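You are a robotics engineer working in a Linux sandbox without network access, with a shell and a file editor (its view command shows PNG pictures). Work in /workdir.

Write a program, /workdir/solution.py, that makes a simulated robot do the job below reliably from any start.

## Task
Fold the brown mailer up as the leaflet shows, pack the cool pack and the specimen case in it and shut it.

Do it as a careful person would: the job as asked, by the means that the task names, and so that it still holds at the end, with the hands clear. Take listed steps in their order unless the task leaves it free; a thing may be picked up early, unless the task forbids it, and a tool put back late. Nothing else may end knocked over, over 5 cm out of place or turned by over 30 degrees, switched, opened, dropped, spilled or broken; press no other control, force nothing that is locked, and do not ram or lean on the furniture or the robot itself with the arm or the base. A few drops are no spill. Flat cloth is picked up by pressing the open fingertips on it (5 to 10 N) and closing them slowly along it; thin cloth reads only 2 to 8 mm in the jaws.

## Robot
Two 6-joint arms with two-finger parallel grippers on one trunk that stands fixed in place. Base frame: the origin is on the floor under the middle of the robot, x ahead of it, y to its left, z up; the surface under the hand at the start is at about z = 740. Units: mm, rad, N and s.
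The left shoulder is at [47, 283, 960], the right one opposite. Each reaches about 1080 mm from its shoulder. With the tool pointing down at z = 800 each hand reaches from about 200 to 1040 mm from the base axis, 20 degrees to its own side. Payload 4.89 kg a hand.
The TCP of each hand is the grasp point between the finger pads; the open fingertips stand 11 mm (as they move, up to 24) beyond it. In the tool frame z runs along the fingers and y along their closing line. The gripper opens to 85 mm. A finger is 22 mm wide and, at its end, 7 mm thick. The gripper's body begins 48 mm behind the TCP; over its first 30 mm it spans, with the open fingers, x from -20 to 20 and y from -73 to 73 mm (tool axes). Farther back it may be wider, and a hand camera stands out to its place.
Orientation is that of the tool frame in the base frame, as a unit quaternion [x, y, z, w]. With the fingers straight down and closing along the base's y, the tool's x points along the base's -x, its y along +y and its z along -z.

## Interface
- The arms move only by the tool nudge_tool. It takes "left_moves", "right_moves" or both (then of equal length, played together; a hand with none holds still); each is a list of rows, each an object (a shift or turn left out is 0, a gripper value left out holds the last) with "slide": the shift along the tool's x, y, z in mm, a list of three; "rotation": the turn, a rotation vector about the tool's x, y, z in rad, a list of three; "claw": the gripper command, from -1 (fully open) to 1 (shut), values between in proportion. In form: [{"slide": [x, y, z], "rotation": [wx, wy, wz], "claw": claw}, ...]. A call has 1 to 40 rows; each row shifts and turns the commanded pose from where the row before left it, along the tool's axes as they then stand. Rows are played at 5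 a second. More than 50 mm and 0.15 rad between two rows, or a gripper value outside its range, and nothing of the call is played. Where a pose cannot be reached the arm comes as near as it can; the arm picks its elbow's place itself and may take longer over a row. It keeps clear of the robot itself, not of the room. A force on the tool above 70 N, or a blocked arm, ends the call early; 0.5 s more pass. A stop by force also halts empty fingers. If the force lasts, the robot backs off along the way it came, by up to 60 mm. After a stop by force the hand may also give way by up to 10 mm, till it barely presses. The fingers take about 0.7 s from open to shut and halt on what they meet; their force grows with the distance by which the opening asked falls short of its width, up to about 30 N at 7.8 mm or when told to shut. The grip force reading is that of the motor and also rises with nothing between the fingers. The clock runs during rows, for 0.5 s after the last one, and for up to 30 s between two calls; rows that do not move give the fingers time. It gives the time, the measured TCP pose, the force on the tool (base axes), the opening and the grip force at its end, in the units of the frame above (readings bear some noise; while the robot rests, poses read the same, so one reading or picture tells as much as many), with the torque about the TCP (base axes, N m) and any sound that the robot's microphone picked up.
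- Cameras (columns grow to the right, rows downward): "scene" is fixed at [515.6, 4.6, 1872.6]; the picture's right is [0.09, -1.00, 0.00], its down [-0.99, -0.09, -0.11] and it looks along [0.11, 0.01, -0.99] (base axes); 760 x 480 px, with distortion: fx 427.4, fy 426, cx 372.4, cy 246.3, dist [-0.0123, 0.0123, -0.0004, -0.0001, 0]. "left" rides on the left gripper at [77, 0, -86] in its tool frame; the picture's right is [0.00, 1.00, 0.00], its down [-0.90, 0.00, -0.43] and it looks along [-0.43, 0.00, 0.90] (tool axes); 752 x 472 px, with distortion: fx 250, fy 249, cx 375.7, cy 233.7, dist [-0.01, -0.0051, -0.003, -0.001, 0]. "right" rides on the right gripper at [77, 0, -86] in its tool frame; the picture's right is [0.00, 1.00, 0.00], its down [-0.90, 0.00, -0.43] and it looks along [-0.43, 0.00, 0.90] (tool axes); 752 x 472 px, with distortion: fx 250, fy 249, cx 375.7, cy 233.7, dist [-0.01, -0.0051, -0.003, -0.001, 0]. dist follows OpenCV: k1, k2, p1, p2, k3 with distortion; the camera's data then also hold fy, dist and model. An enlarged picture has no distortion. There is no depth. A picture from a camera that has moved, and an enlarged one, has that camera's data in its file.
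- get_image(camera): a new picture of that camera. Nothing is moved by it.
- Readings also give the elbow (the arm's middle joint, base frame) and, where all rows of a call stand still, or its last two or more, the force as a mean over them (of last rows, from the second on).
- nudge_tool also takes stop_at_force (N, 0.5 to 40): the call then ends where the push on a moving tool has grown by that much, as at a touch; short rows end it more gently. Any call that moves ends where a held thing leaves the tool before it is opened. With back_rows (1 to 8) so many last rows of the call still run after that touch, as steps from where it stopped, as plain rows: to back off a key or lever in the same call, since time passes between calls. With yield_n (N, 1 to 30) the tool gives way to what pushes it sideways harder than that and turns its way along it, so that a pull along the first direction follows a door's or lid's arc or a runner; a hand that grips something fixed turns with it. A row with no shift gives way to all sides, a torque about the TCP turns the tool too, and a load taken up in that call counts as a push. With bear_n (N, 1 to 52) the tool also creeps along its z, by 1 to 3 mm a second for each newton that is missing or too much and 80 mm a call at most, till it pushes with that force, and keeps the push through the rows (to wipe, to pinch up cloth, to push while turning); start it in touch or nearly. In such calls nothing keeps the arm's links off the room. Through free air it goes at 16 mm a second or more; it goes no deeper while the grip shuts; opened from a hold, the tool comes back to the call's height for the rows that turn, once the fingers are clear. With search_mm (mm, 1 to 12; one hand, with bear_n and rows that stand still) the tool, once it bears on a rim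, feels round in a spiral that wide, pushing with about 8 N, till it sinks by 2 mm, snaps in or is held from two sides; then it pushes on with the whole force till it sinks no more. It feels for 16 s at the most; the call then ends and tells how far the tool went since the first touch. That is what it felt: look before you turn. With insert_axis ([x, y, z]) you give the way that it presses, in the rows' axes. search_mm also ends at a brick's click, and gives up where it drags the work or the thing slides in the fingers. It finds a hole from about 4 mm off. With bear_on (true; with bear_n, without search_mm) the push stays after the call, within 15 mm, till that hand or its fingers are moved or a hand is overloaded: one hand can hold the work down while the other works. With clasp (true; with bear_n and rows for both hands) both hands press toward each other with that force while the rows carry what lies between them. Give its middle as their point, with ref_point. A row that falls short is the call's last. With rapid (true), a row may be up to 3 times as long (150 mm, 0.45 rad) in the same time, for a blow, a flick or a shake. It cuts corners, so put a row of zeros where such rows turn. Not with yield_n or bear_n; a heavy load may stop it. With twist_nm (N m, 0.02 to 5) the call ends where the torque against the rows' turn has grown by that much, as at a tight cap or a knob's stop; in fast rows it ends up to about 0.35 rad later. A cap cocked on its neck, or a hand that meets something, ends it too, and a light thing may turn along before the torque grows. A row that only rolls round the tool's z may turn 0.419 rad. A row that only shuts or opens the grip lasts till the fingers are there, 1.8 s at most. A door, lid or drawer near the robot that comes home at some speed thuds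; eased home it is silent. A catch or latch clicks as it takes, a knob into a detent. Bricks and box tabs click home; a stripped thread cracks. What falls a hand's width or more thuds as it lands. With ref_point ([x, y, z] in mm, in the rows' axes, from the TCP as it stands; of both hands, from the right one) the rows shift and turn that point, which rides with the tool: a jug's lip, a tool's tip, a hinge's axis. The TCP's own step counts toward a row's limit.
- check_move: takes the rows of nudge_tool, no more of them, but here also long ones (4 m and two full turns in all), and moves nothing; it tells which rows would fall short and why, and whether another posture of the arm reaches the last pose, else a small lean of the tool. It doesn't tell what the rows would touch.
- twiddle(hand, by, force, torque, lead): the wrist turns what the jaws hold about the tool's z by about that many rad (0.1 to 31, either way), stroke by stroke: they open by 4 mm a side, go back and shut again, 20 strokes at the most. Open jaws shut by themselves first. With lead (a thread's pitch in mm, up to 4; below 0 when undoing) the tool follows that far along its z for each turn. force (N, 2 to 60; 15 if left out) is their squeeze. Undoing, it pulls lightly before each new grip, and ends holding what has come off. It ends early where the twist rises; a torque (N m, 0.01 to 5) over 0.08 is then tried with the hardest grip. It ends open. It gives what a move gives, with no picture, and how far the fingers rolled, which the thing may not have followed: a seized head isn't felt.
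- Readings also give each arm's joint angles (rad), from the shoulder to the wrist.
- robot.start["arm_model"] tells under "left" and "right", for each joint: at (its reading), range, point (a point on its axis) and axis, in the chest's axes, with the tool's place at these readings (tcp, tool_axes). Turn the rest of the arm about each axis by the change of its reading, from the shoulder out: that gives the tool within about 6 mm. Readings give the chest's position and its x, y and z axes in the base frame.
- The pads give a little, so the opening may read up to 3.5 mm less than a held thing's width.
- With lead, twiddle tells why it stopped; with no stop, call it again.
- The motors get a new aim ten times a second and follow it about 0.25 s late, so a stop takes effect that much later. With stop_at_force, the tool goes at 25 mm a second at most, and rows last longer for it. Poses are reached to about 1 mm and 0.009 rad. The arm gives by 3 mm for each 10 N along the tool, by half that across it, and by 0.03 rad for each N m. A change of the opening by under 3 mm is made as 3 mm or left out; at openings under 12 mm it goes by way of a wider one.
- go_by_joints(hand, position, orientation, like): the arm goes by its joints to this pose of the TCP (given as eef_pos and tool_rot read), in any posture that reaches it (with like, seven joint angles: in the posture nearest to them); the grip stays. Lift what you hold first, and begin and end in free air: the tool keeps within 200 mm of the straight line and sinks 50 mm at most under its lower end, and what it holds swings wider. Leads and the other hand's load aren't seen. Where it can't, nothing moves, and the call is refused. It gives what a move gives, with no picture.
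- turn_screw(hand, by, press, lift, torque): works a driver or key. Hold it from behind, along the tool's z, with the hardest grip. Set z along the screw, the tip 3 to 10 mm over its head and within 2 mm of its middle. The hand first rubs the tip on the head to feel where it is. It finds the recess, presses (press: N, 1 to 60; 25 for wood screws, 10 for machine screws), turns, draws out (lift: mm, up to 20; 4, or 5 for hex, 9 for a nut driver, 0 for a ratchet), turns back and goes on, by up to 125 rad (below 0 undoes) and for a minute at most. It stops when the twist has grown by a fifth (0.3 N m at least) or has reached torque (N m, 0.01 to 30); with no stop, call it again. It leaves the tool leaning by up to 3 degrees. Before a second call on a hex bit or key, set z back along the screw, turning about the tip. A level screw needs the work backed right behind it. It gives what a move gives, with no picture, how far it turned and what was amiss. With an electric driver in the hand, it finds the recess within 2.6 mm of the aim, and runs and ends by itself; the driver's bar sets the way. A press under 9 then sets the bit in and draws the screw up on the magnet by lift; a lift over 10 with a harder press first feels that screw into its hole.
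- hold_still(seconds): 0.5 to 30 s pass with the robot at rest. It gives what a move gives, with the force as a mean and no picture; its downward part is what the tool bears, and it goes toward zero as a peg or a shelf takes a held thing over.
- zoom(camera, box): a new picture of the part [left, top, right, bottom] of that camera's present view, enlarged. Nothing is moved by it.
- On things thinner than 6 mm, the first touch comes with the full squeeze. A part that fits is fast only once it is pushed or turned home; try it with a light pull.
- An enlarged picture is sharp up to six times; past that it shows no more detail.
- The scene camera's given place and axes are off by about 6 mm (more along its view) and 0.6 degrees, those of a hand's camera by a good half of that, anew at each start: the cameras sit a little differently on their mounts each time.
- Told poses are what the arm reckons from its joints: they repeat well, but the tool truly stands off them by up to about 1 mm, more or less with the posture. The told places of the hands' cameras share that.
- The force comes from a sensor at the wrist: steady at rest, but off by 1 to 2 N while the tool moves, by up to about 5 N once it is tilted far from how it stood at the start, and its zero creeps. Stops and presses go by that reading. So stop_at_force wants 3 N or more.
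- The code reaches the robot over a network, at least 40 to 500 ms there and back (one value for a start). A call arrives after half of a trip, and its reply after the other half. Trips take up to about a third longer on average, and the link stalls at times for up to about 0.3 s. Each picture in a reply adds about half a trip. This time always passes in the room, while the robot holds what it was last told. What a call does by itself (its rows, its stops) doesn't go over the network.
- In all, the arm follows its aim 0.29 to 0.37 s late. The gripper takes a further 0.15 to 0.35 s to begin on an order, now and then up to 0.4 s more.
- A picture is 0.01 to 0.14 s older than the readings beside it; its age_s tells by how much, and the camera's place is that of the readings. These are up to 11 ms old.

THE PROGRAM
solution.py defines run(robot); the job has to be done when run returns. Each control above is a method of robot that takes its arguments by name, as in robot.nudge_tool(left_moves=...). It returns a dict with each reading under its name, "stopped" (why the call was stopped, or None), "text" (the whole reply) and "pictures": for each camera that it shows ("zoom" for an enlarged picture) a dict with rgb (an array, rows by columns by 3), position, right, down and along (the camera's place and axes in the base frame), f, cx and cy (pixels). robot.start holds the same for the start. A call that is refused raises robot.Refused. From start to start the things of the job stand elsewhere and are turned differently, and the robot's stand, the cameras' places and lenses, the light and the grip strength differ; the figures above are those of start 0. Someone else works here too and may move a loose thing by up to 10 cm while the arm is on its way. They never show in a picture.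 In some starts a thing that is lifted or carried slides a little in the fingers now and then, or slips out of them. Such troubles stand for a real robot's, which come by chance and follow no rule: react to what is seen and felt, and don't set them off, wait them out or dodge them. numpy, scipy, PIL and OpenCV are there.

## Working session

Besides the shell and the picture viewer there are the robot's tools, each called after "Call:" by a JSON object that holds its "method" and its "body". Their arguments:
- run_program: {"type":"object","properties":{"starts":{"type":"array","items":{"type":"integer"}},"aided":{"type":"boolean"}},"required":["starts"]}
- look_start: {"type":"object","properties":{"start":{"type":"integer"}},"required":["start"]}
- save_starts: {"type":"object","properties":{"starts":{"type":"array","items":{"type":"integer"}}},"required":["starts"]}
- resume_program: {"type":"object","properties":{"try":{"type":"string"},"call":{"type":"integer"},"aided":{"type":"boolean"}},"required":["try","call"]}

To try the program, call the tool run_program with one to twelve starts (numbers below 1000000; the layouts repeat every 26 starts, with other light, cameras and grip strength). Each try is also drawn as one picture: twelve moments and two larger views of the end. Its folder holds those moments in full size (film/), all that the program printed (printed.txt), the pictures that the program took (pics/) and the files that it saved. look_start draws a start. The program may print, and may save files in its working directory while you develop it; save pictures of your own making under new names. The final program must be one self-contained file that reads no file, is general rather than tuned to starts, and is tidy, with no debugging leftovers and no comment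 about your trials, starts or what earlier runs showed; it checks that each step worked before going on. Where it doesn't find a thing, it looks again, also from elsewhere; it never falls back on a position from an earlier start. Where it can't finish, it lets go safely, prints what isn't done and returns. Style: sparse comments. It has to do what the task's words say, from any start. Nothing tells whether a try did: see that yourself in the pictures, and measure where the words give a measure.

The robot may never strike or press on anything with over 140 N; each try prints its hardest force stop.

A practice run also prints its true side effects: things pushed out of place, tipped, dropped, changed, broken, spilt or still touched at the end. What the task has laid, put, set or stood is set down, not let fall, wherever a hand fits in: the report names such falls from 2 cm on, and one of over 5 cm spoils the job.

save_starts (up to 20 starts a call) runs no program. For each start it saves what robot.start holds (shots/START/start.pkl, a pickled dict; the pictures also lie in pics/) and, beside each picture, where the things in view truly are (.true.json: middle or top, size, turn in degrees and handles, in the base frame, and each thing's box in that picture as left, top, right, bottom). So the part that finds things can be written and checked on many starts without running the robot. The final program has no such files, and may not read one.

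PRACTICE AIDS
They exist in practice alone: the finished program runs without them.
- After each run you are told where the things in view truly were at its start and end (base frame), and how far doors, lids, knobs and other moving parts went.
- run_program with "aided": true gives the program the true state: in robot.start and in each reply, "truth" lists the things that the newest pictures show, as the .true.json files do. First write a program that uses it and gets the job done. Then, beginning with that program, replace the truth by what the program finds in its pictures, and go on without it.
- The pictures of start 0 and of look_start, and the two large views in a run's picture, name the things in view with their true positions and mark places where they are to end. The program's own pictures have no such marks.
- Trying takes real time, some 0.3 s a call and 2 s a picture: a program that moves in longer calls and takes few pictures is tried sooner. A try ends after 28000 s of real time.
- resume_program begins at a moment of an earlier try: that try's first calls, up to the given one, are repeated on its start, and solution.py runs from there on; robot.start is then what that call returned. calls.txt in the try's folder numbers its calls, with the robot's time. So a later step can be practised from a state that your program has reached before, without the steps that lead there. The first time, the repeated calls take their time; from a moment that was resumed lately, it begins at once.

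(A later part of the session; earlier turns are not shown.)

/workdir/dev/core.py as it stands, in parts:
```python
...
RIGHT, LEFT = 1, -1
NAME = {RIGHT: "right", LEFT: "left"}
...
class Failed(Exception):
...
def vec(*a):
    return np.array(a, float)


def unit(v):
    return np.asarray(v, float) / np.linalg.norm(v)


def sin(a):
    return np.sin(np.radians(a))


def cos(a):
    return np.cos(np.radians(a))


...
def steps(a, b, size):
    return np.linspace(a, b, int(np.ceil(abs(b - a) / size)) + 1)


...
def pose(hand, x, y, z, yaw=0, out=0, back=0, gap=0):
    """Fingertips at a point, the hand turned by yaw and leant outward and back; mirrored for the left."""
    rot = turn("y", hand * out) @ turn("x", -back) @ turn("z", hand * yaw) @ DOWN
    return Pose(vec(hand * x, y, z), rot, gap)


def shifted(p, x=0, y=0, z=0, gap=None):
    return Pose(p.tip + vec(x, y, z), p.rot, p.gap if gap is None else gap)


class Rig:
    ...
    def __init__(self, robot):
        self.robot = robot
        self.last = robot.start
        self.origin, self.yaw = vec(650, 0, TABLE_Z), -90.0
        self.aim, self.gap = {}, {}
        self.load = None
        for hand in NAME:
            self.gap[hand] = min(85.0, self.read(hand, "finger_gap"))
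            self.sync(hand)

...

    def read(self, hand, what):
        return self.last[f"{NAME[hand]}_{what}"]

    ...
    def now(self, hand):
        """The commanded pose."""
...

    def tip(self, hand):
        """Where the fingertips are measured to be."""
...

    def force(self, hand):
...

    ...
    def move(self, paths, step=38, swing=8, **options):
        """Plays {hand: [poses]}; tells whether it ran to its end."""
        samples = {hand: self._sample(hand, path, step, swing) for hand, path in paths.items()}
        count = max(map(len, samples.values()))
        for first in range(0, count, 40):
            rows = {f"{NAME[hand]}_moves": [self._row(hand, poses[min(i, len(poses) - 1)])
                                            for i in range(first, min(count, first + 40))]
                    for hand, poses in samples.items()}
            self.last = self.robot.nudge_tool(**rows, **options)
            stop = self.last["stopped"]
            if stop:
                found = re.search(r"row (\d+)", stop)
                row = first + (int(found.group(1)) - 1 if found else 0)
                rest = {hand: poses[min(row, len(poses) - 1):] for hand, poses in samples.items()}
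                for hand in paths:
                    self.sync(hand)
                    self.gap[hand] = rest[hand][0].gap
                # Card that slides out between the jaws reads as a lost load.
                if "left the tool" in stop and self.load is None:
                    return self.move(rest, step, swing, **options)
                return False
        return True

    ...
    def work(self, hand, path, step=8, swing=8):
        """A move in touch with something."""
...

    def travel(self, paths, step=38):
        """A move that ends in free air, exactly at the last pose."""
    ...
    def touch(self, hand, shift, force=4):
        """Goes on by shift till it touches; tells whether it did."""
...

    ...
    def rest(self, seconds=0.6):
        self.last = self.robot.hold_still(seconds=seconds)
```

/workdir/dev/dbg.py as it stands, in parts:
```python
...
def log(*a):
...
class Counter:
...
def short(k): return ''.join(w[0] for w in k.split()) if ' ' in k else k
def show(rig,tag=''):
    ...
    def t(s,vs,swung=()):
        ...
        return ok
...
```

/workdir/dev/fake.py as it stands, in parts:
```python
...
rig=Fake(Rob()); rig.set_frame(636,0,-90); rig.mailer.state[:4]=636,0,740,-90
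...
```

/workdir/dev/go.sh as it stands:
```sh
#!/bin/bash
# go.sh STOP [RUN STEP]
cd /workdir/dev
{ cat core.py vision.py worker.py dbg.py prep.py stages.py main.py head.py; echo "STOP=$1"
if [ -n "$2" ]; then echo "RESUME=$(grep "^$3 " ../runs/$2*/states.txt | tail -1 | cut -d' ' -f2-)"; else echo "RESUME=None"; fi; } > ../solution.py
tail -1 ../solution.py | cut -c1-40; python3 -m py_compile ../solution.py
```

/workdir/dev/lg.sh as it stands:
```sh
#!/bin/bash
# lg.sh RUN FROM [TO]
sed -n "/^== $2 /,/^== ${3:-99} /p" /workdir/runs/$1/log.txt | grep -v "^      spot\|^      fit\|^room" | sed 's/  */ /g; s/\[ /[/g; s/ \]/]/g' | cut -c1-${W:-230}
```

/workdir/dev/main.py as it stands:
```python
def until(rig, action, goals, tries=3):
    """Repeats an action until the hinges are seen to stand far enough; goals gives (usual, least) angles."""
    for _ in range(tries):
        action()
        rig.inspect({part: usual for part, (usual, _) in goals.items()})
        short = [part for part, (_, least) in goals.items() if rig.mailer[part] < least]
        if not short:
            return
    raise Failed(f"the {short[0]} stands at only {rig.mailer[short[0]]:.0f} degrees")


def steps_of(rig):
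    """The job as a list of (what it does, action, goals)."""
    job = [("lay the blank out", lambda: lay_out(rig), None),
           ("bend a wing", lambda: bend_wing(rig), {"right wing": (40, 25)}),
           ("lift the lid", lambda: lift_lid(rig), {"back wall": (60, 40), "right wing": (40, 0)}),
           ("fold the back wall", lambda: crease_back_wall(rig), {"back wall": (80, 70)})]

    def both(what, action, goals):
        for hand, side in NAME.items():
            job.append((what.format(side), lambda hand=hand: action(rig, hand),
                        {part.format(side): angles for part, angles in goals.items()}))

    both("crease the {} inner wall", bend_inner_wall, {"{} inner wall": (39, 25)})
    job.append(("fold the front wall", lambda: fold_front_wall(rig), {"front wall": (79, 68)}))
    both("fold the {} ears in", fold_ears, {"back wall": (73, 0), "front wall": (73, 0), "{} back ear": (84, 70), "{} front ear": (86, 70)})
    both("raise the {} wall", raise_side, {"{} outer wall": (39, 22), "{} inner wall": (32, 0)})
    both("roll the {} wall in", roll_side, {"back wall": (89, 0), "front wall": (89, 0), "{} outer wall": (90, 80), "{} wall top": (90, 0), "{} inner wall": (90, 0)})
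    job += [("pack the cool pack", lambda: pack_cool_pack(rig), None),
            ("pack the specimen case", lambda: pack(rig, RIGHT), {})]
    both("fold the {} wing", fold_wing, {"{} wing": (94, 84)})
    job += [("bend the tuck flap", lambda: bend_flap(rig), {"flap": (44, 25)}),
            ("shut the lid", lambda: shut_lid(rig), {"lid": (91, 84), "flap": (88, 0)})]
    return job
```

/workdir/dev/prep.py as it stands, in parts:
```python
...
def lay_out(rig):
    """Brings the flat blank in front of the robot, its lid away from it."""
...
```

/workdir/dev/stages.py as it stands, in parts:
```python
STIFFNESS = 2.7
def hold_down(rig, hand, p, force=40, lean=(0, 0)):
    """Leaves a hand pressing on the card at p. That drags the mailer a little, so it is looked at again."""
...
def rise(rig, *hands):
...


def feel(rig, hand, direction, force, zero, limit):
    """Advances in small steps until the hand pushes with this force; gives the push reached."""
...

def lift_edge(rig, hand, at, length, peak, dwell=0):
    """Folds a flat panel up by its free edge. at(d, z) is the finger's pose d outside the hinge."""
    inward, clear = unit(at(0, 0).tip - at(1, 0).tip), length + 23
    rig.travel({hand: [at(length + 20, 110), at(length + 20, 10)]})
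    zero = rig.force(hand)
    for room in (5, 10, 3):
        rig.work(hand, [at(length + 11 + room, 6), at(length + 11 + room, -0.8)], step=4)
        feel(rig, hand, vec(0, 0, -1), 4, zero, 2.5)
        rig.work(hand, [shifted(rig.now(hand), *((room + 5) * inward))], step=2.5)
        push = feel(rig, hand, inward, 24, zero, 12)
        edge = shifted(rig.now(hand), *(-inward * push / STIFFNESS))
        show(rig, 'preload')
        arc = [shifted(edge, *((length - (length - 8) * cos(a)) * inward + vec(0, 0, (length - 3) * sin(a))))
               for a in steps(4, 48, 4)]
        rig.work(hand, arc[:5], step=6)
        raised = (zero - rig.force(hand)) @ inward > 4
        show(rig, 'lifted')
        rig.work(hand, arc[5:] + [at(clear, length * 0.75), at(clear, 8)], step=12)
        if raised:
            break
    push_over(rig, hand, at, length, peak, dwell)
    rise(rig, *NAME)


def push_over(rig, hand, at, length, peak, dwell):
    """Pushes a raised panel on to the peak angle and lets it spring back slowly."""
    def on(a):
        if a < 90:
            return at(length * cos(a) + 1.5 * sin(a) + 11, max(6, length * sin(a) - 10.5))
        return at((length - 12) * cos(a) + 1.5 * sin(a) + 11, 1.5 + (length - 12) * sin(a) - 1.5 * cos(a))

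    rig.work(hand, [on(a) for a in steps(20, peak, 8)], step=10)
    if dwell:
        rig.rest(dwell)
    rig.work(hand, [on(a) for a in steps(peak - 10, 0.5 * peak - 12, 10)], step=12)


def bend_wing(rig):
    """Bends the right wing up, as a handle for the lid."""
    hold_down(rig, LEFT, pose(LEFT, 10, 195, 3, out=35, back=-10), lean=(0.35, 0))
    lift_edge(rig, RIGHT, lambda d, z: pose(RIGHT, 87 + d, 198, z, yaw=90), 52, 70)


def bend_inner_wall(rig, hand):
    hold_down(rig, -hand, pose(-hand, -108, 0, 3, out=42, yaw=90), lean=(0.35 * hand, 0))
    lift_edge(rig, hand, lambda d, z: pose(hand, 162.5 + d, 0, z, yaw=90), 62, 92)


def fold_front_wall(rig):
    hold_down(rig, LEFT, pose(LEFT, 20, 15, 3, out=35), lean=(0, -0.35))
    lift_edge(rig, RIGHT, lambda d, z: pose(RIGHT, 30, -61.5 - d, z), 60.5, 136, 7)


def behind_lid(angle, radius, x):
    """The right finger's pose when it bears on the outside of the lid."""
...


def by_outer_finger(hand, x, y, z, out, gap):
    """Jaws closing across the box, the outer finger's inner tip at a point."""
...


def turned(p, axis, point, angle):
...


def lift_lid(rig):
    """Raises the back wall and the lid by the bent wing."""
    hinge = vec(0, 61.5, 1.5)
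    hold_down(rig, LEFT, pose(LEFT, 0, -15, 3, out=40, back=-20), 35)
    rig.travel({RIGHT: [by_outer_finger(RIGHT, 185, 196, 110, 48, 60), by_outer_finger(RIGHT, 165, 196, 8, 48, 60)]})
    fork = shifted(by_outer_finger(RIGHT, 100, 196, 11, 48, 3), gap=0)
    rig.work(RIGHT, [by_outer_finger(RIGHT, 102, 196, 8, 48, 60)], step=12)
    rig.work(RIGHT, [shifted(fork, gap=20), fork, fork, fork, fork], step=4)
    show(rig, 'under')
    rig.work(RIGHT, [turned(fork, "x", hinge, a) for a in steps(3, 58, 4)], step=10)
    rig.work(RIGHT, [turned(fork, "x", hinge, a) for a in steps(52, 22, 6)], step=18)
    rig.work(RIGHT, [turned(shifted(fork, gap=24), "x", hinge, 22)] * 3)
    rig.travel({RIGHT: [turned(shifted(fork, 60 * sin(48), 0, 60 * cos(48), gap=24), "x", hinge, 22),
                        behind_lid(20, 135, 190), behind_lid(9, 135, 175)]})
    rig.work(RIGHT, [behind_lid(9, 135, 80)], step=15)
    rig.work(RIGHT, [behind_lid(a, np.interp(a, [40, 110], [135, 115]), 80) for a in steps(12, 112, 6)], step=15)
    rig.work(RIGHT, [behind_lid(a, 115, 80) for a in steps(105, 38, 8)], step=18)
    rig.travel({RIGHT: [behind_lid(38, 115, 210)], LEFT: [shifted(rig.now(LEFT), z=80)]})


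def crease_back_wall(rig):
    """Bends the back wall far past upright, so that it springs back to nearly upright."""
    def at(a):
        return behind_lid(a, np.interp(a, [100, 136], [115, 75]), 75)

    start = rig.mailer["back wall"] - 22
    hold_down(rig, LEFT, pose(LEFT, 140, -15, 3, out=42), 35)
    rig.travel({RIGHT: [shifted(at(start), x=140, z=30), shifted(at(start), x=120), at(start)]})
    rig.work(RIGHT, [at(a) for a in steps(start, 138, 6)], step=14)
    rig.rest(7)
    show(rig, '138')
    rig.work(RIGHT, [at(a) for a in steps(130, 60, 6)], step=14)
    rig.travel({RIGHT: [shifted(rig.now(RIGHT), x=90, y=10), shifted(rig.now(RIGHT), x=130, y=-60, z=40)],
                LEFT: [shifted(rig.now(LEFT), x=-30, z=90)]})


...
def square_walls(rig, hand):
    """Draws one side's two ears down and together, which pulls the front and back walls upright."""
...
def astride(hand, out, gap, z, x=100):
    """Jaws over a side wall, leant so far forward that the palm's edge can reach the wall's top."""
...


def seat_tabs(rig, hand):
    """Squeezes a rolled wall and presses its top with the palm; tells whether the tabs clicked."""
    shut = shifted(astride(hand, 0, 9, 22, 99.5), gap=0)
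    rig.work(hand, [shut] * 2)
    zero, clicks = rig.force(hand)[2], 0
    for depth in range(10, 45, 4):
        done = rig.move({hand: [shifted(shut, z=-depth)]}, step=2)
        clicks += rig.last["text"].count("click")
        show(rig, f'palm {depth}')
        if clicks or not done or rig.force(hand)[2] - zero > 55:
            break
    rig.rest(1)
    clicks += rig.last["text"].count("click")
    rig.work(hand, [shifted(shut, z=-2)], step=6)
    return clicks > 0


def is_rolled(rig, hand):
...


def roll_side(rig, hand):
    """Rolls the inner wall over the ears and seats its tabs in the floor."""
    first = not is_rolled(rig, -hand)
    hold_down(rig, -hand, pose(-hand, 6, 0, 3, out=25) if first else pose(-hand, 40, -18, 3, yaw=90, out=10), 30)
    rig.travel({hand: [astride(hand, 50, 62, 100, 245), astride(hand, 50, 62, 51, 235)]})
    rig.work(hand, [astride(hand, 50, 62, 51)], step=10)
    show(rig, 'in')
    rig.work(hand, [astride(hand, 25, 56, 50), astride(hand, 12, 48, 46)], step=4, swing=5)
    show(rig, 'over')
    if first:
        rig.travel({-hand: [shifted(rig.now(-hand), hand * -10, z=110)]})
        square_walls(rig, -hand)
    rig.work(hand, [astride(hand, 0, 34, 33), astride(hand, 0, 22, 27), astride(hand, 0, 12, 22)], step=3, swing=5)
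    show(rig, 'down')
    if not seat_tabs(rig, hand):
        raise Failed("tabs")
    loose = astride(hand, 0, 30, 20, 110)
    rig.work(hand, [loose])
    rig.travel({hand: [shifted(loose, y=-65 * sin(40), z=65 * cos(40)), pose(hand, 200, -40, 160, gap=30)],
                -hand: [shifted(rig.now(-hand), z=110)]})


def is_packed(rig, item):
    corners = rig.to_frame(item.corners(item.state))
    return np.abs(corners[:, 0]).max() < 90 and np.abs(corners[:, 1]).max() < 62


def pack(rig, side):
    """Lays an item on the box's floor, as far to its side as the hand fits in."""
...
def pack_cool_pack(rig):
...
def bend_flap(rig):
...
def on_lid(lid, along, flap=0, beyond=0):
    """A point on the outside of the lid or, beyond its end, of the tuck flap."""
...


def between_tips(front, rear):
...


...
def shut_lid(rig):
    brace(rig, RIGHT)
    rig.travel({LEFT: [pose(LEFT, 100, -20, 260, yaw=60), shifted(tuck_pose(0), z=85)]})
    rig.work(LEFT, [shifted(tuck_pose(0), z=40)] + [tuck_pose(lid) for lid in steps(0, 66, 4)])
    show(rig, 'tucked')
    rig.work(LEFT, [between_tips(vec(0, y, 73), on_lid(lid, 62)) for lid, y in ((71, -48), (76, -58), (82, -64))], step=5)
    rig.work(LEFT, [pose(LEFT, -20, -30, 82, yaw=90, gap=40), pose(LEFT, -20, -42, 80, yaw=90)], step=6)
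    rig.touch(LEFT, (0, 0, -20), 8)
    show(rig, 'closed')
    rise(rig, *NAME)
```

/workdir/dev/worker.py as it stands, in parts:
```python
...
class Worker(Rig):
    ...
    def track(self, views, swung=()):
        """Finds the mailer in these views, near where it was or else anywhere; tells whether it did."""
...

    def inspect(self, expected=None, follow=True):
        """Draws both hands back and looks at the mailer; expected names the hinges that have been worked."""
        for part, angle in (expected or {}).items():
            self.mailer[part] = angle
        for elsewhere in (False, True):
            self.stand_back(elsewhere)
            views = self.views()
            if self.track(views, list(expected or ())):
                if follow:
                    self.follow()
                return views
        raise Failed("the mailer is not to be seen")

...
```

```bash
cd /workdir/dev; cat >> dbg.py <<'E'
def peek(rig,hand,tag):
    R=rig.robot; R.T={}; R.get_image(camera=NAME[hand]); s=NAME[hand]
    log(f'[{R.n}]',tag,rig.tip(hand),'F',rig.force(hand),'g',rig.read(hand,'finger_gap'),rig.read(hand,'grasp_force'),' '.join(f"{short(k)}={t['now']:.0f}" for k,t in sorted(R.T.items()) if 'now' in t and (k.startswith(s) and 'wall' in k or k in('front wall','back wall','lid','flap'))))
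E
python3 - <<'E'
s=open('stages.py').read()
old=s[s.index('def seat_tabs'):s.index('def roll_side')]
new='''def seat_tabs(rig, hand):
    """Squeezes a rolled wall and presses its top with the palm; tells whether the tabs clicked."""
    shut = astride(hand, 0, 9, 22, 99.5)
    peek(rig, hand, 'start')
    for depth, gap in ((3,12),(6,12),(9,12),(12,12),(12,0),(15,0),(18,0),(18,12),(21,12),(24,12),(24,0),(27,0),(27,12),(30,12)):
        rig.move({hand: [shifted(shut, z=-depth, gap=gap)] * 2}, step=2)
        peek(rig, hand, f'palm {depth} {gap}')
        if rig.force(hand)[2] > 58:
            break
        if rig.tip(hand)[2] < 17.5 and depth > 20:
            break
    rig.work(hand, [shifted(shut, z=-2)], step=6)
    peek(rig, hand, 'off')
    return True


'''
s=s.replace(old,new).replace("first = not is_rolled(rig, -hand)","first = hand == RIGHT")
s=s.replace('''    rig.work(LEFT, [between_tips(vec(0, y, 73), on_lid(lid, 62)) for lid, y in ((71, -48), (76, -58), (82, -64))], step=5)
    rig.work(LEFT, [pose(LEFT, -20, -30, 82, yaw=90, gap=40), pose(LEFT, -20, -42, 80, yaw=90)], step=6)
    rig.touch(LEFT, (0, 0, -20), 8)
''','''    rig.work(LEFT, [between_tips(vec(0, y, z), on_lid(lid, 62))
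                    for lid, y, z in ((71, -48, 73), (76, -58, 73), (82, -68, 73), (90, -74, 70))], step=5)
    peek(rig, LEFT, 'down')
    rig.travel({LEFT: [shifted(rig.now(LEFT), z=55), pose(LEFT, -20, -38, 125, yaw=90)]})
    peek(rig, LEFT, 'up')
    rig.work(LEFT, [pose(LEFT, -20, -38, 115, yaw=90)] * 3 + [pose(LEFT, -20, -38, 76, yaw=90)], step=10)
    rig.touch(LEFT, (0, 0, -16), 8)
''')
s=s.replace("    show(rig, 'tucked')","    peek(rig, LEFT, 'tucked')")
open('stages.py','w').write(s)
s=open('main.py').read()
s=s.replace("rig.inspect({part: usual for part, (usual, _) in goals.items()})","for part, (usual, _) in goals.items():\n            rig.mailer[part] = usual\n        rig.inspect([part for part, (_, least) in goals.items() if least])")
s=s.replace('"flap": (88, 0)','"flap": (105, 75)')
open('main.py','w').write(s)
s=open('worker.py').read()
s=s.replace('''    def inspect(self, expected=None, follow=True):
        """Draws both hands back and looks at the mailer; expected names the hinges that have been worked."""
        for part, angle in (expected or {}).items():
            self.mailer[part] = angle
''','''    def inspect(self, swung=(), follow=True):
        """Draws both hands back and looks at the mailer; swung names the hinges that may stand anyhow."""
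''').replace("self.track(views, list(expected or ()))","self.track(views, swung)")
open('worker.py','w').write(s)
E
./go.sh 13 041_start5 11
```

```text
RESUME={'n': 246, 'i': 11, 'mailer': [63
```

Call:
{"method": "resume_program", "body": {"try": "041_start5", "call": 246, "aided": true}}

```text
start 5: the program ran to its end; ended at 621 s after 82 calls; force stops 0; side effects: none; picture: runs/042_start5/film.png
truly, at the start (base frame, mm): brown mailer middle [774.0, -14.0, 741.0], turned -167.0 degrees; cool pack middle [739.0, 275.0, 749.0], turned -42.0 degrees; brown mailer inside top [775.0, -17.0, 743.0], turned -167.0 degrees; specimen case middle [817.0, -422.0, 749.0], turned 47.0 degrees; brown mailer right lid wing middle [709.0, -217.0, 741.0], turned to 0.0 degrees (shut 90.0, open 0.0); brown mailer right front ear middle [635.0, 47.0, 741.0], turned to -0.0 degrees (shut 90.0, open 0.0); brown mailer tuck flap middle [835.0, -276.0, 741.0], turned to -0.0 degrees (shut 90.0, open 0.0); brown mailer lid middle [816.0, -191.0, 741.0], turned to -0.0 degrees (shut 90.0, open 0.0); brown mailer right back ear middle [676.0, -130.0, 741.0], turned to 0.0 degrees (shut 90.0, open 0.0); brown mailer right inner wall middle [583.0, -58.0, 741.0], turned to 0.0 degrees (shut 90.0, open 0.0); brown mailer right wall top middle [616.0, -50.0, 741.0], turned to 0.0 degrees (shut 90.0, open 0.0); brown mailer front wall middle [754.0, 76.0, 741.0], turned to 0.0 degrees (shut 90.0, open 0.0); brown mailer back wall middle [795.0, -103.0, 741.0], turned to -0.0 degrees (shut 90.0, open 0.0); brown mailer right outer wall middle [649.0, -43.0, 741.0], turned to 0.0 degrees (shut 90.0, open 0.0); brown mailer left lid wing middle [923.0,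 -168.0, 741.0], turned to 0.0 degrees (shut 90.0, open 0.0); brown mailer left back ear middle [914.0, -74.0, 741.0], turned to 0.0 degrees (shut 90.0, open 0.0)
truly, at the end (base frame, mm): brown mailer middle [642.0, -1.0, 741.0], turned -92.0 degrees; cool pack middle [747.0, 401.0, 749.0], turned 0.0 degrees; brown mailer inside top [646.0, -1.0, 743.0], turned -92.0 degrees; specimen case middle [817.0, -422.0, 749.0], turned 47.0 degrees; brown mailer right lid wing middle [690.0, -107.0, 864.0], turned to 36.5 degrees (shut 90.0, open 0.0); brown mailer left lid wing middle [710.0, 107.0, 864.0], turned to 0.1 degrees (shut 90.0, open 0.0); brown mailer left wall top middle [645.0, 94.0, 803.0], turned to 87.2 degrees (shut 90.0, open 0.0); brown mailer right wall top middle [640.0, -96.0, 803.0], turned to 86.1 degrees (shut 90.0, open 0.0); brown mailer left outer wall middle [645.0, 98.0, 772.0], turned to 89.5 degrees (shut 90.0, open 0.0); brown mailer right outer wall middle [640.0, -99.0, 772.0], turned to 89.5 degrees (shut 90.0, open 0.0); brown mailer left inner wall middle [645.0, 91.0, 773.0], turned to 92.1 degrees (shut 90.0, open 0.0); brown mailer right inner wall middle [640.0, -92.0, 773.0], turned to 93.2 degrees (shut 90.0, open 0.0); brown mailer tuck flap middle [710.0, -3.0, 949.0], turned to 0.1 degrees (shut 90.0, open 0.0); brown mailer lid middle [707.0, -3.0, 862.0], turned to -1.2 degrees (shut 90.0, open 0.0); brown mailer front wall middle [581.0, 1.0, 772.0], turned to 89.3 degrees (shut 90.0, open 0.0); brown mailer back wall middle [704.0, -3.0, 772.0], turned to 89.2 degrees (shut 90.0, open 0.0)
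truly, parts that move: brown mailer right lid wing turns from 90 (shut) to 0 (open) degrees: 0 at the start, 0 to 69.1 on the way, 36.5 at the end; brown mailer right front ear turns from 90 (shut) to 0 (open) degrees: -0 at the start, -0 to 149.3 on the way, 89.5 at the end; brown mailer tuck flap turns from 90 (shut) to 0 (open) degrees: -0 at the start, -0 to 0.1 on the way, 0.1 at the end; brown mailer lid turns from 90 (shut) to 0 (open) degrees: -0 at the start, -1.2 to 6.9 on the way, -1.2 at the end; brown mailer right back ear turns from 90 (shut) to 0 (open) degrees: 0 at the start, -2.2 to 145.8 on the way, 89.5 at the end; brown mailer right inner wall turns from 90 (shut) to 0 (open) degrees: 0 at the start, 0 to 122.8 on the way, 93.2 at the end; brown mailer right wall top turns from 90 (shut) to 0 (open) degrees: 0 at the start, -1 to 88.3 on the way, 86.1 at the end; brown mailer front wall turns from 90 (shut) to 0 (open) degrees: 0 at the start, 0 to 133.2 on the way, 89.3 at the end
```

```bash
cd /workdir/runs; W=150 ../dev/lg.sh 042_start5 11 | grep -v seen
```

```text
== 11 roll the right wall in call 246 t 0 real 1189
drift [0.3 0.9 -2.7]
[252] in t 508.9 l [-5.7 0.7 3.1] F[-3.1 -4.9 30.5] g0.0 | r [81. 2.4 70.2] F[0.9 1. 1.5] g62.4
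[253] over t 512.0 l [-5.7 0.7 3.1] F[-3.2 -4.8 30.2] g0.0 | r [76.5 13.7 51.5] F[-0.6 1.8 2.1] g48.3
 # 257 nudge_tool ['stopped in row 4 (left hand): the held thing left the tool; the commanded pose is now the measured one']
[258] ears t 522.6 l [-97.1 -0.2 52.2] F[-0.2 1.1 4.9] g30.1 | r [76.6 14. 50.9] F[-0. 1.1 0.1] g48.0
 # 259 nudge_tool ['stopped in row 13 (right hand): the held thing left the tool; the commanded pose is now the measured one']
 # 260 nudge_tool ['stopped in row 1 (right hand): the held thing left the tool; the commanded pose is now the measured one']
[261] down t 529.6 l [-97.2 0.2 53.3] F[-0.1 1. 2.2] g29.4 | r [93.7 18.1 22.6] F[-1. 1.4 -0.4] g12.8
[262] start [93.7 18.1 22.6] F [-1. 1.4 -0.4] g 12.8 2.4 riw=122 row=90 rwt=52
[264] palm 3 12 [94.4 17.8 20.6] F [-2.8 1.2 2.2] g 12.5 1.7 riw=122 row=90 rwt=54
[266] palm 6 12 [94.5 17.7 18.9] F [-3.8 -0.4 6.] g 12.2 0.7 riw=122 row=90 rwt=54
[268] palm 9 12 [94.6 17.3 18.2] F [-1.2 1.3 11.] g 12.2 0.9 riw=118 row=90 rwt=58
[270] palm 12 12 [94.4 16.9 16.6] F [-0.9 0.4 14.6] g 12.5 1.1 riw=107 row=90 rwt=70
[272] palm 12 0 [95.9 17.2 16.4] F [-0.2 -0.6 16.2] g 9.6 26.4 riw=111 row=90 rwt=70
[274] palm 15 0 [95.9 17.2 16.4] F [1.1 -1.7 21.3] g 9.6 25.4 riw=111 row=90 rwt=69
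[276] palm 18 0 [95.8 17.2 16.4] F [2.1 -2.1 28.] g 9.6 26.0 riw=111 row=90 rwt=69
 # 277 nudge_tool ['heard: click, click']
[278] palm 18 12 [94.5 16.5 14.2] F [-0.5 -0.9 23.2] g 12.5 0.4 riw=94 row=90 rwt=86
[280] palm 21 12 [94.4 16.3 13.9] F [-0.2 -1.1 29.2] g 12.5 0.3 riw=92 row=90 rwt=88
 # 281 nudge_tool ['stopped in row 4 (right hand): the held thing left the tool; the commanded pose is now the measured one']
[283] off [94.8 18.1 19.9] F [0.4 0.7 -0.9] g 9.9 1.7 riw=93 row=90 rwt=87
== 12 roll the left wall in call 290 t 562.1 real 1369
drift [-0.1 0.5 -1.]
[296] in t 579.1 l [-80.2 2.1 68.9] F[-0.5 3.6 3.8] g62.4 | r [39. -17.9 3.9] F[2.6 -7.7 29.5] g0.0
[297] over t 581.7 l [-76.3 14.3 50.1] F[0.5 2.4 2.9] g48.3 | r [39. -17.9 3.9] F[2.4 -7.8 30.1] g0.0
[298] down t 585.2 l [-93.5 18.8 26.7] F[0.9 4.5 11.1] g13.4 | r [38.9 -17.7 3.9] F[2.4 -7.3 29.6] g0.0
[299] start [-93.5 18.8 26.7] F [0.9 4.5 11.1] g 13.4 7.2 bw=88 fw=88 liw=125 low=90 lwt=48 lid=-1
[301] palm 3 12 [-94.3 17.9 21.1] F [2.1 2. 5.2] g 12.5 2.9 bw=88 fw=88 liw=123 low=90 lwt=53 lid=-1
 # 302 nudge_tool ['stopped in row 3 (left hand): the held thing left the tool; the commanded pose is now the measured one']
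[304] palm 6 12 [-94.4 18.3 18.9] F [3.1 2.1 9.4] g 12.2 1.6 bw=88 fw=88 liw=122 low=90 lwt=55 lid=-1
[306] palm 9 12 [-94.5 18.2 18.5] F [2.9 1.8 13.2] g 12.2 1.1 bw=88 fw=88 liw=121 low=90 lwt=56 lid=-1
[308] palm 12 12 [-94.5 18. 16.9] F [1.6 4.1 18.] g 12.2 1.6 bw=88 fw=88 liw=108 low=90 lwt=70 lid=-1
[310] palm 12 0 [-95.7 18.2 17.1] F [-1.7 2.6 18.6] g 9.6 43.6 bw=88 fw=88 liw=111 low=90 lwt=69 lid=-1
[312] palm 15 0 [-95.7 18.2 17.1] F [-1.8 2. 25.8] g 9.3 44.3 bw=88 fw=88 liw=111 low=90 lwt=70 lid=-1
[314] palm 18 0 [-95.7 18.2 17.] F [-2.5 2. 30.3] g 9.3 43.3 bw=88 fw=88 liw=110 low=90 lwt=70 lid=-1
 # 315 nudge_tool ['heard: click, click']
[316] palm 18 12 [-94.9 17.9 14.7] F [1.6 8.3 26.2] g 12.2 0.0 bw=89 fw=89 liw=95 low=90 lwt=85 lid=-1
[318] palm 21 12 [-94.2 17.7 14.] F [-0.9 5.3 32.4] g 12.2 0.1 bw=89 fw=89 liw=91 low=90 lwt=90 lid=-1
[320] off [-95.9 17.6 18.] F [-1.6 3. 1.] g 9.6 4.1 bw=89 fw=89 liw=92 low=90 lwt=88 lid=-1
real 1525 t 619.9
```

```bash
cd /workdir/dev
python3 - <<'E'
s=open('core.py').read()
s=s.replace("        self.load = None\n","        self.load, self.clicks = None, 0\n")
s=s.replace('''            self.last = self.robot.nudge_tool(**rows, **options)
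''','''            self.note(self.robot.nudge_tool(**rows, **options))
''')
s=s.replace('''        self.last = self.robot.hold_still(seconds=seconds)''','''        self.note(self.robot.hold_still(seconds=seconds))''')
s=s.replace('''    def read(self, hand, what):''','''    def note(self, reply):
        self.last = reply
        self.clicks += reply["text"].count("click")

    def read(self, hand, what):''')
open('core.py','w').write(s)

s=open('stages.py').read()
old=s[s.index('def seat_tabs'):s.index('def is_packed')]
new='''def seat_tabs(rig, hand, zero):
    """Presses a rolled wall's top with the palm; tells whether its tabs clicked.

    A squeeze slides the tabs over their slots, but they only sink once the jaws are loosened again."""
    before = rig.clicks
    for attempt in range(4):
        rig.work(hand, [astride(hand, 0, 12, 16 + attempt)], step=3)
        for gap, force in ((12, 18), (0, 42), (12, 46 + 5 * attempt)):
            rig.work(hand, [shifted(rig.now(hand), gap=gap)] * 2)
            if rig.clicks == before:
                feel(rig, hand, vec(0, 0, -1), force, zero, 18)
            peek(rig, hand, f'palm {gap} {force}')
        rig.rest()
        if rig.clicks > before:
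            return True
    return False


def roll_side(rig, hand):
    """Rolls the inner wall over the ears and seats its tabs in the floor."""
    first = rig.mailer[f"{NAME[-hand]} outer wall"] < 80
    hold_down(rig, -hand, pose(-hand, 6, 0, 3, out=25) if first else pose(-hand, 40, -18, 3, yaw=90, out=10), 30)
    over = [astride(hand, 50, 62, 51, 235), astride(hand, 50, 62, 51), astride(hand, 25, 56, 50), astride(hand, 12, 48, 46)]
    down = [astride(hand, 0, 34, 33), astride(hand, 0, 22, 27), astride(hand, 0, 12, 22)]
    rig.travel({hand: [shifted(over[0], 10 * hand, z=50), over[0]]})
    rig.work(hand, over[1:2], step=10)
    rig.work(hand, over[2:], step=4, swing=5)
    if first:
        rig.travel({-hand: [shifted(rig.now(-hand), hand * -10, z=110)]})
        square_walls(rig, -hand)
    zero = rig.force(hand)
    rig.work(hand, down, step=3, swing=5)
    show(rig, 'down')
    if seat_tabs(rig, hand, zero):
        for part in (f"{NAME[hand]} wall top", f"{NAME[hand]} inner wall", "front wall", "back wall"):
            rig.mailer[part] = 89
        loose = astride(hand, 0, 30, 20, 110)
        rig.work(hand, [loose])
        away = shifted(loose, y=-65 * sin(40), z=65 * cos(40))
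    else:
        # A wall that has not caught springs open and would hook the jaws.
        rig.work(hand, (over + down)[::-1], step=6, swing=5)
        away = shifted(over[0], z=50)
    rig.travel({hand: [away, pose(hand, 200, -40, 160, gap=30)], -hand: [shifted(rig.now(-hand), z=110)]})


'''
s=s.replace(old,new)

old=s[s.index('def lift_edge'):s.index('def push_over')]
new='''def lift_edge(rig, hand, at, length):
    """Raises a flat panel by pushing on its free edge. at(d, z) is the finger's pose d outside the hinge."""
    inward, zero = unit(at(0, 0).tip - at(1, 0).tip), rig.force(hand)
    for room in (5, 10, 3):
        start = at(length + 11 + room, -0.8)
        rig.work(hand, [shifted(start, z=7), start], step=4)
        if feel(rig, hand, vec(0, 0, -1), 4, zero, 2.5) < 2:
            rig.work(hand, [start])
        rig.work(hand, [shifted(rig.now(hand), *((room + 5) * inward))], step=2.5)
        push = feel(rig, hand, inward, 24, zero, 12)
        edge = shifted(rig.now(hand), *(-inward * push / STIFFNESS))
        show(rig, 'preload')
        arc = [shifted(edge, *((length - (length - 8) * cos(a)) * inward + vec(0, 0, (length - 3) * sin(a))))
               for a in steps(4, 48, 4)]
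        rig.work(hand, arc[:5], step=6)
        raised = (zero - rig.force(hand)) @ inward > 4
        show(rig, 'lifted')
        rig.work(hand, arc[5:] + [at(length + 23, length * 0.75), at(length + 23, 8)], step=12)
        if raised:
            return


'''
s=s.replace(old,new)
s=s.replace('''def push_over(rig, hand, at, length, peak, dwell):
    """Pushes a raised panel on to the peak angle and lets it spring back slowly."""
''','''def fold_panel(rig, hand, part, at, length, peak, dwell=0):
    """Pushes a panel up to the peak angle and lets it spring back slowly."""
''')
s=s.replace('''    rig.work(hand, [on(a) for a in steps(20, peak, 8)], step=10)
''','''    rig.travel({hand: [at(length + 20, 110), at(length + 20, 10)]})
    if rig.mailer[part] < 15:
        lift_edge(rig, hand, at, length)
    rig.work(hand, [on(a) for a in steps(20, peak, 8)], step=10)
''')
s=s.replace('''steps(peak - 10, 0.5 * peak - 12, 10)], step=12)
''','''steps(peak - 10, 0.5 * peak - 12, 10)], step=12)
    rise(rig, *NAME)
''')
s=s.replace('lift_edge(rig, RIGHT, lambda d, z: pose(RIGHT, 87','fold_panel(rig, RIGHT, "right wing", lambda d, z: pose(RIGHT, 87')
s=s.replace('lift_edge(rig, hand, lambda d, z: pose(hand, 162.5','fold_panel(rig, hand, f"{NAME[hand]} inner wall", lambda d, z: pose(hand, 162.5')
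s=s.replace('lift_edge(rig, RIGHT, lambda d, z: pose(RIGHT, 30','fold_panel(rig, RIGHT, "front wall", lambda d, z: pose(RIGHT, 30')

old=s[s.index('def lift_lid'):s.index('def crease_back_wall')]
new='''def pull_lid_up(rig):
    """Raises the back wall and the lid a little by the bent wing."""
    def at(p, angle):
        return turned(p, "x", vec(0, 61.5, 1.5), angle)

    start = max(0, rig.mailer["back wall"] - 2)
    fork = shifted(by_outer_finger(RIGHT, 100, 196, 11, 48, 3), gap=0)
    way = [at(by_outer_finger(RIGHT, x, 196, z, 48, 60), start) for x, z in ((185, 110), (165, 8), (102, 8))]
    rig.travel({RIGHT: way[:2]})
    rig.work(RIGHT, way[2:], step=12)
    rig.work(RIGHT, [at(shifted(fork, gap=20), start)] + [at(fork, start)] * 4, step=4)
    show(rig, 'under')
    rig.work(RIGHT, [at(fork, a) for a in steps(start + 3, 58, 4)], step=10)
    rig.work(RIGHT, [at(fork, a) for a in steps(52, 22, 6)], step=18)
    rig.work(RIGHT, [at(shifted(fork, gap=24), 22)] * 3)
    rig.travel({RIGHT: [at(shifted(fork, 60 * sin(48), 0, 60 * cos(48), gap=24), 22)]})


def lift_lid(rig):
    hold_down(rig, LEFT, pose(LEFT, 0, -15, 3, out=40, back=-20), 35)
    if rig.mailer["back wall"] < 20:
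        pull_lid_up(rig)
    rig.travel({RIGHT: [behind_lid(20, 135, 190), behind_lid(9, 135, 175)]})
    rig.work(RIGHT, [behind_lid(9, 135, 80)], step=15)
    rig.work(RIGHT, [behind_lid(a, np.interp(a, [40, 110], [135, 115]), 80) for a in steps(12, 112, 6)], step=15)
    rig.work(RIGHT, [behind_lid(a, 115, 80) for a in steps(105, 38, 8)], step=18)
    rig.travel({RIGHT: [behind_lid(38, 115, 210)], LEFT: [shifted(rig.now(LEFT), z=80)]})


'''
s=s.replace(old,new)
open('stages.py','w').write(s)
E
cat > main.py <<'E'


def until(rig, action, goals, tries=3):
    """Repeats an action until the hinges are seen to stand far enough; goals gives (usual, least) angles."""
    for _ in range(tries):
        action()
        for part, (usual, _) in goals.items():
            rig.mailer[part] = usual
        views = rig.inspect([part for part, (_, least) in goals.items() if least])
        short = [part for part, (_, least) in goals.items() if least and rig.mailer[part] < least]
        if not short:
            return views
    raise Failed(f"the {short[0]} stands at only {rig.mailer[short[0]]:.0f} degrees")


def steps_of(rig):
    """The job as a list of (what it does, action, goals)."""
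    job = [("lay the blank out", lambda: lay_out(rig), None),
           ("bend a wing", lambda: bend_wing(rig), {"right wing": (32, 22)}),
           ("lift the lid", lambda: lift_lid(rig), {"back wall": (48, 36)}),
           ("fold the back wall", lambda: crease_back_wall(rig), {"back wall": (77, 69)})]

    def both(what, action, goals):
        for hand, side in NAME.items():
            job.append((what.format(side), lambda hand=hand: action(rig, hand),
                        {part.format(side): angles for part, angles in goals.items()}))

    both("crease the {} inner wall", bend_inner_wall, {"{} inner wall": (40, 28)})
    job.append(("fold the front wall", lambda: fold_front_wall(rig), {"front wall": (79, 69)}))
    both("fold the {} ears in", fold_ears,
         {"back wall": (71, 0), "front wall": (73, 0), "{} back ear": (84, 72), "{} front ear": (87, 72)})
    both("raise the {} wall", raise_side, {"{} inner wall": (33, 0), "{} outer wall": (40, 24)})
    both("roll the {} wall in", roll_side, {"{} outer wall": (90, 80)})
    job += [("pack the cool pack", lambda: pack_cool_pack(rig), None),
            ("pack the specimen case", lambda: pack(rig, RIGHT), {})]
    both("fold the {} wing", fold_wing, {"{} wing": (95, 85)})
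    job += [("bend the tuck flap", lambda: bend_flap(rig), {"flap": (44, 25)}),
            ("shut the lid", lambda: shut_lid(rig), {"lid": (91, 84), "flap": (105, 75)})]
    return job
E
./go.sh None; cat fake.py | head -30
```

```text
RESUME=None
import sys
sys.argv+=['']
exec(open('/workdir/dev/geo.py').read()); geo_panels=panels
def log(*a): pass
def show(*a): pass
for f in('vision','worker','prep','stages','main'): exec(open(f'/workdir/dev/{f}.py').read())
KEY={'front wall':'fw','back wall':'bw','lid':'lid','flap':'flap'}
for s in('right','left'):
    for k,v in(('outer wall','ow'),('wall top','wt'),('inner wall','iw'),('front ear','fe'),('back ear','be'),('wing','lw')): KEY[f'{s} {k}']=s[0]+v
class Rob:
    start={f'{s}_{k}':v for s,y in(('left',250),('right',-250)) for k,v in(('finger_gap',0),('eef_pos',[600,y,1000]),('tool_rot',[0,1,0,0]),('force',[0,0,0]))}
    start['text']='click'; start['stopped']=None
low=[]
class Fake(Worker):
    kind='move'; tag=''; n=0
    def move(self,paths,step=38,swing=8,**o):
        S={h:self._sample(h,p,min(step,15),swing) for h,p in paths.items()}
        real=max(len(self._sample(h,p,step,swing)) for h,p in paths.items()); self.n+=real*0.2+0.8
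        S={h:self._sample(h,p,step,swing) for h,p in paths.items()}
        pts=points(geo_panels(**{KEY[k]:self.mailer[k] for k in self.mailer.slot}),5)
        worst={}
        for i in range(max(map(len,S.values()))):
            for h,p in S.items(): self._row(h,p[min(i,len(p)-1)])
            for h in S:
                p=self.now(h); q=hand_points(p); low.append(q[q[:,2]<24])
                if self.kind=='travel':
                    for k,(d,n) in clearance(p,pts).items():
                        if d<5 and k!='table' and d<worst.get((h,k),(99,))[0]: worst[h,k]=(round(d),n,i,np.round(p.tip))
            d,n=between(self.now(LEFT),self.now(RIGHT))
            if d<15 and d<worst.get('hands',(99,))[0]: worst['hands']=(round(d),n,i,np.round(self.now(LEFT).tip),np.round(self.now(RIGHT).tip))
```

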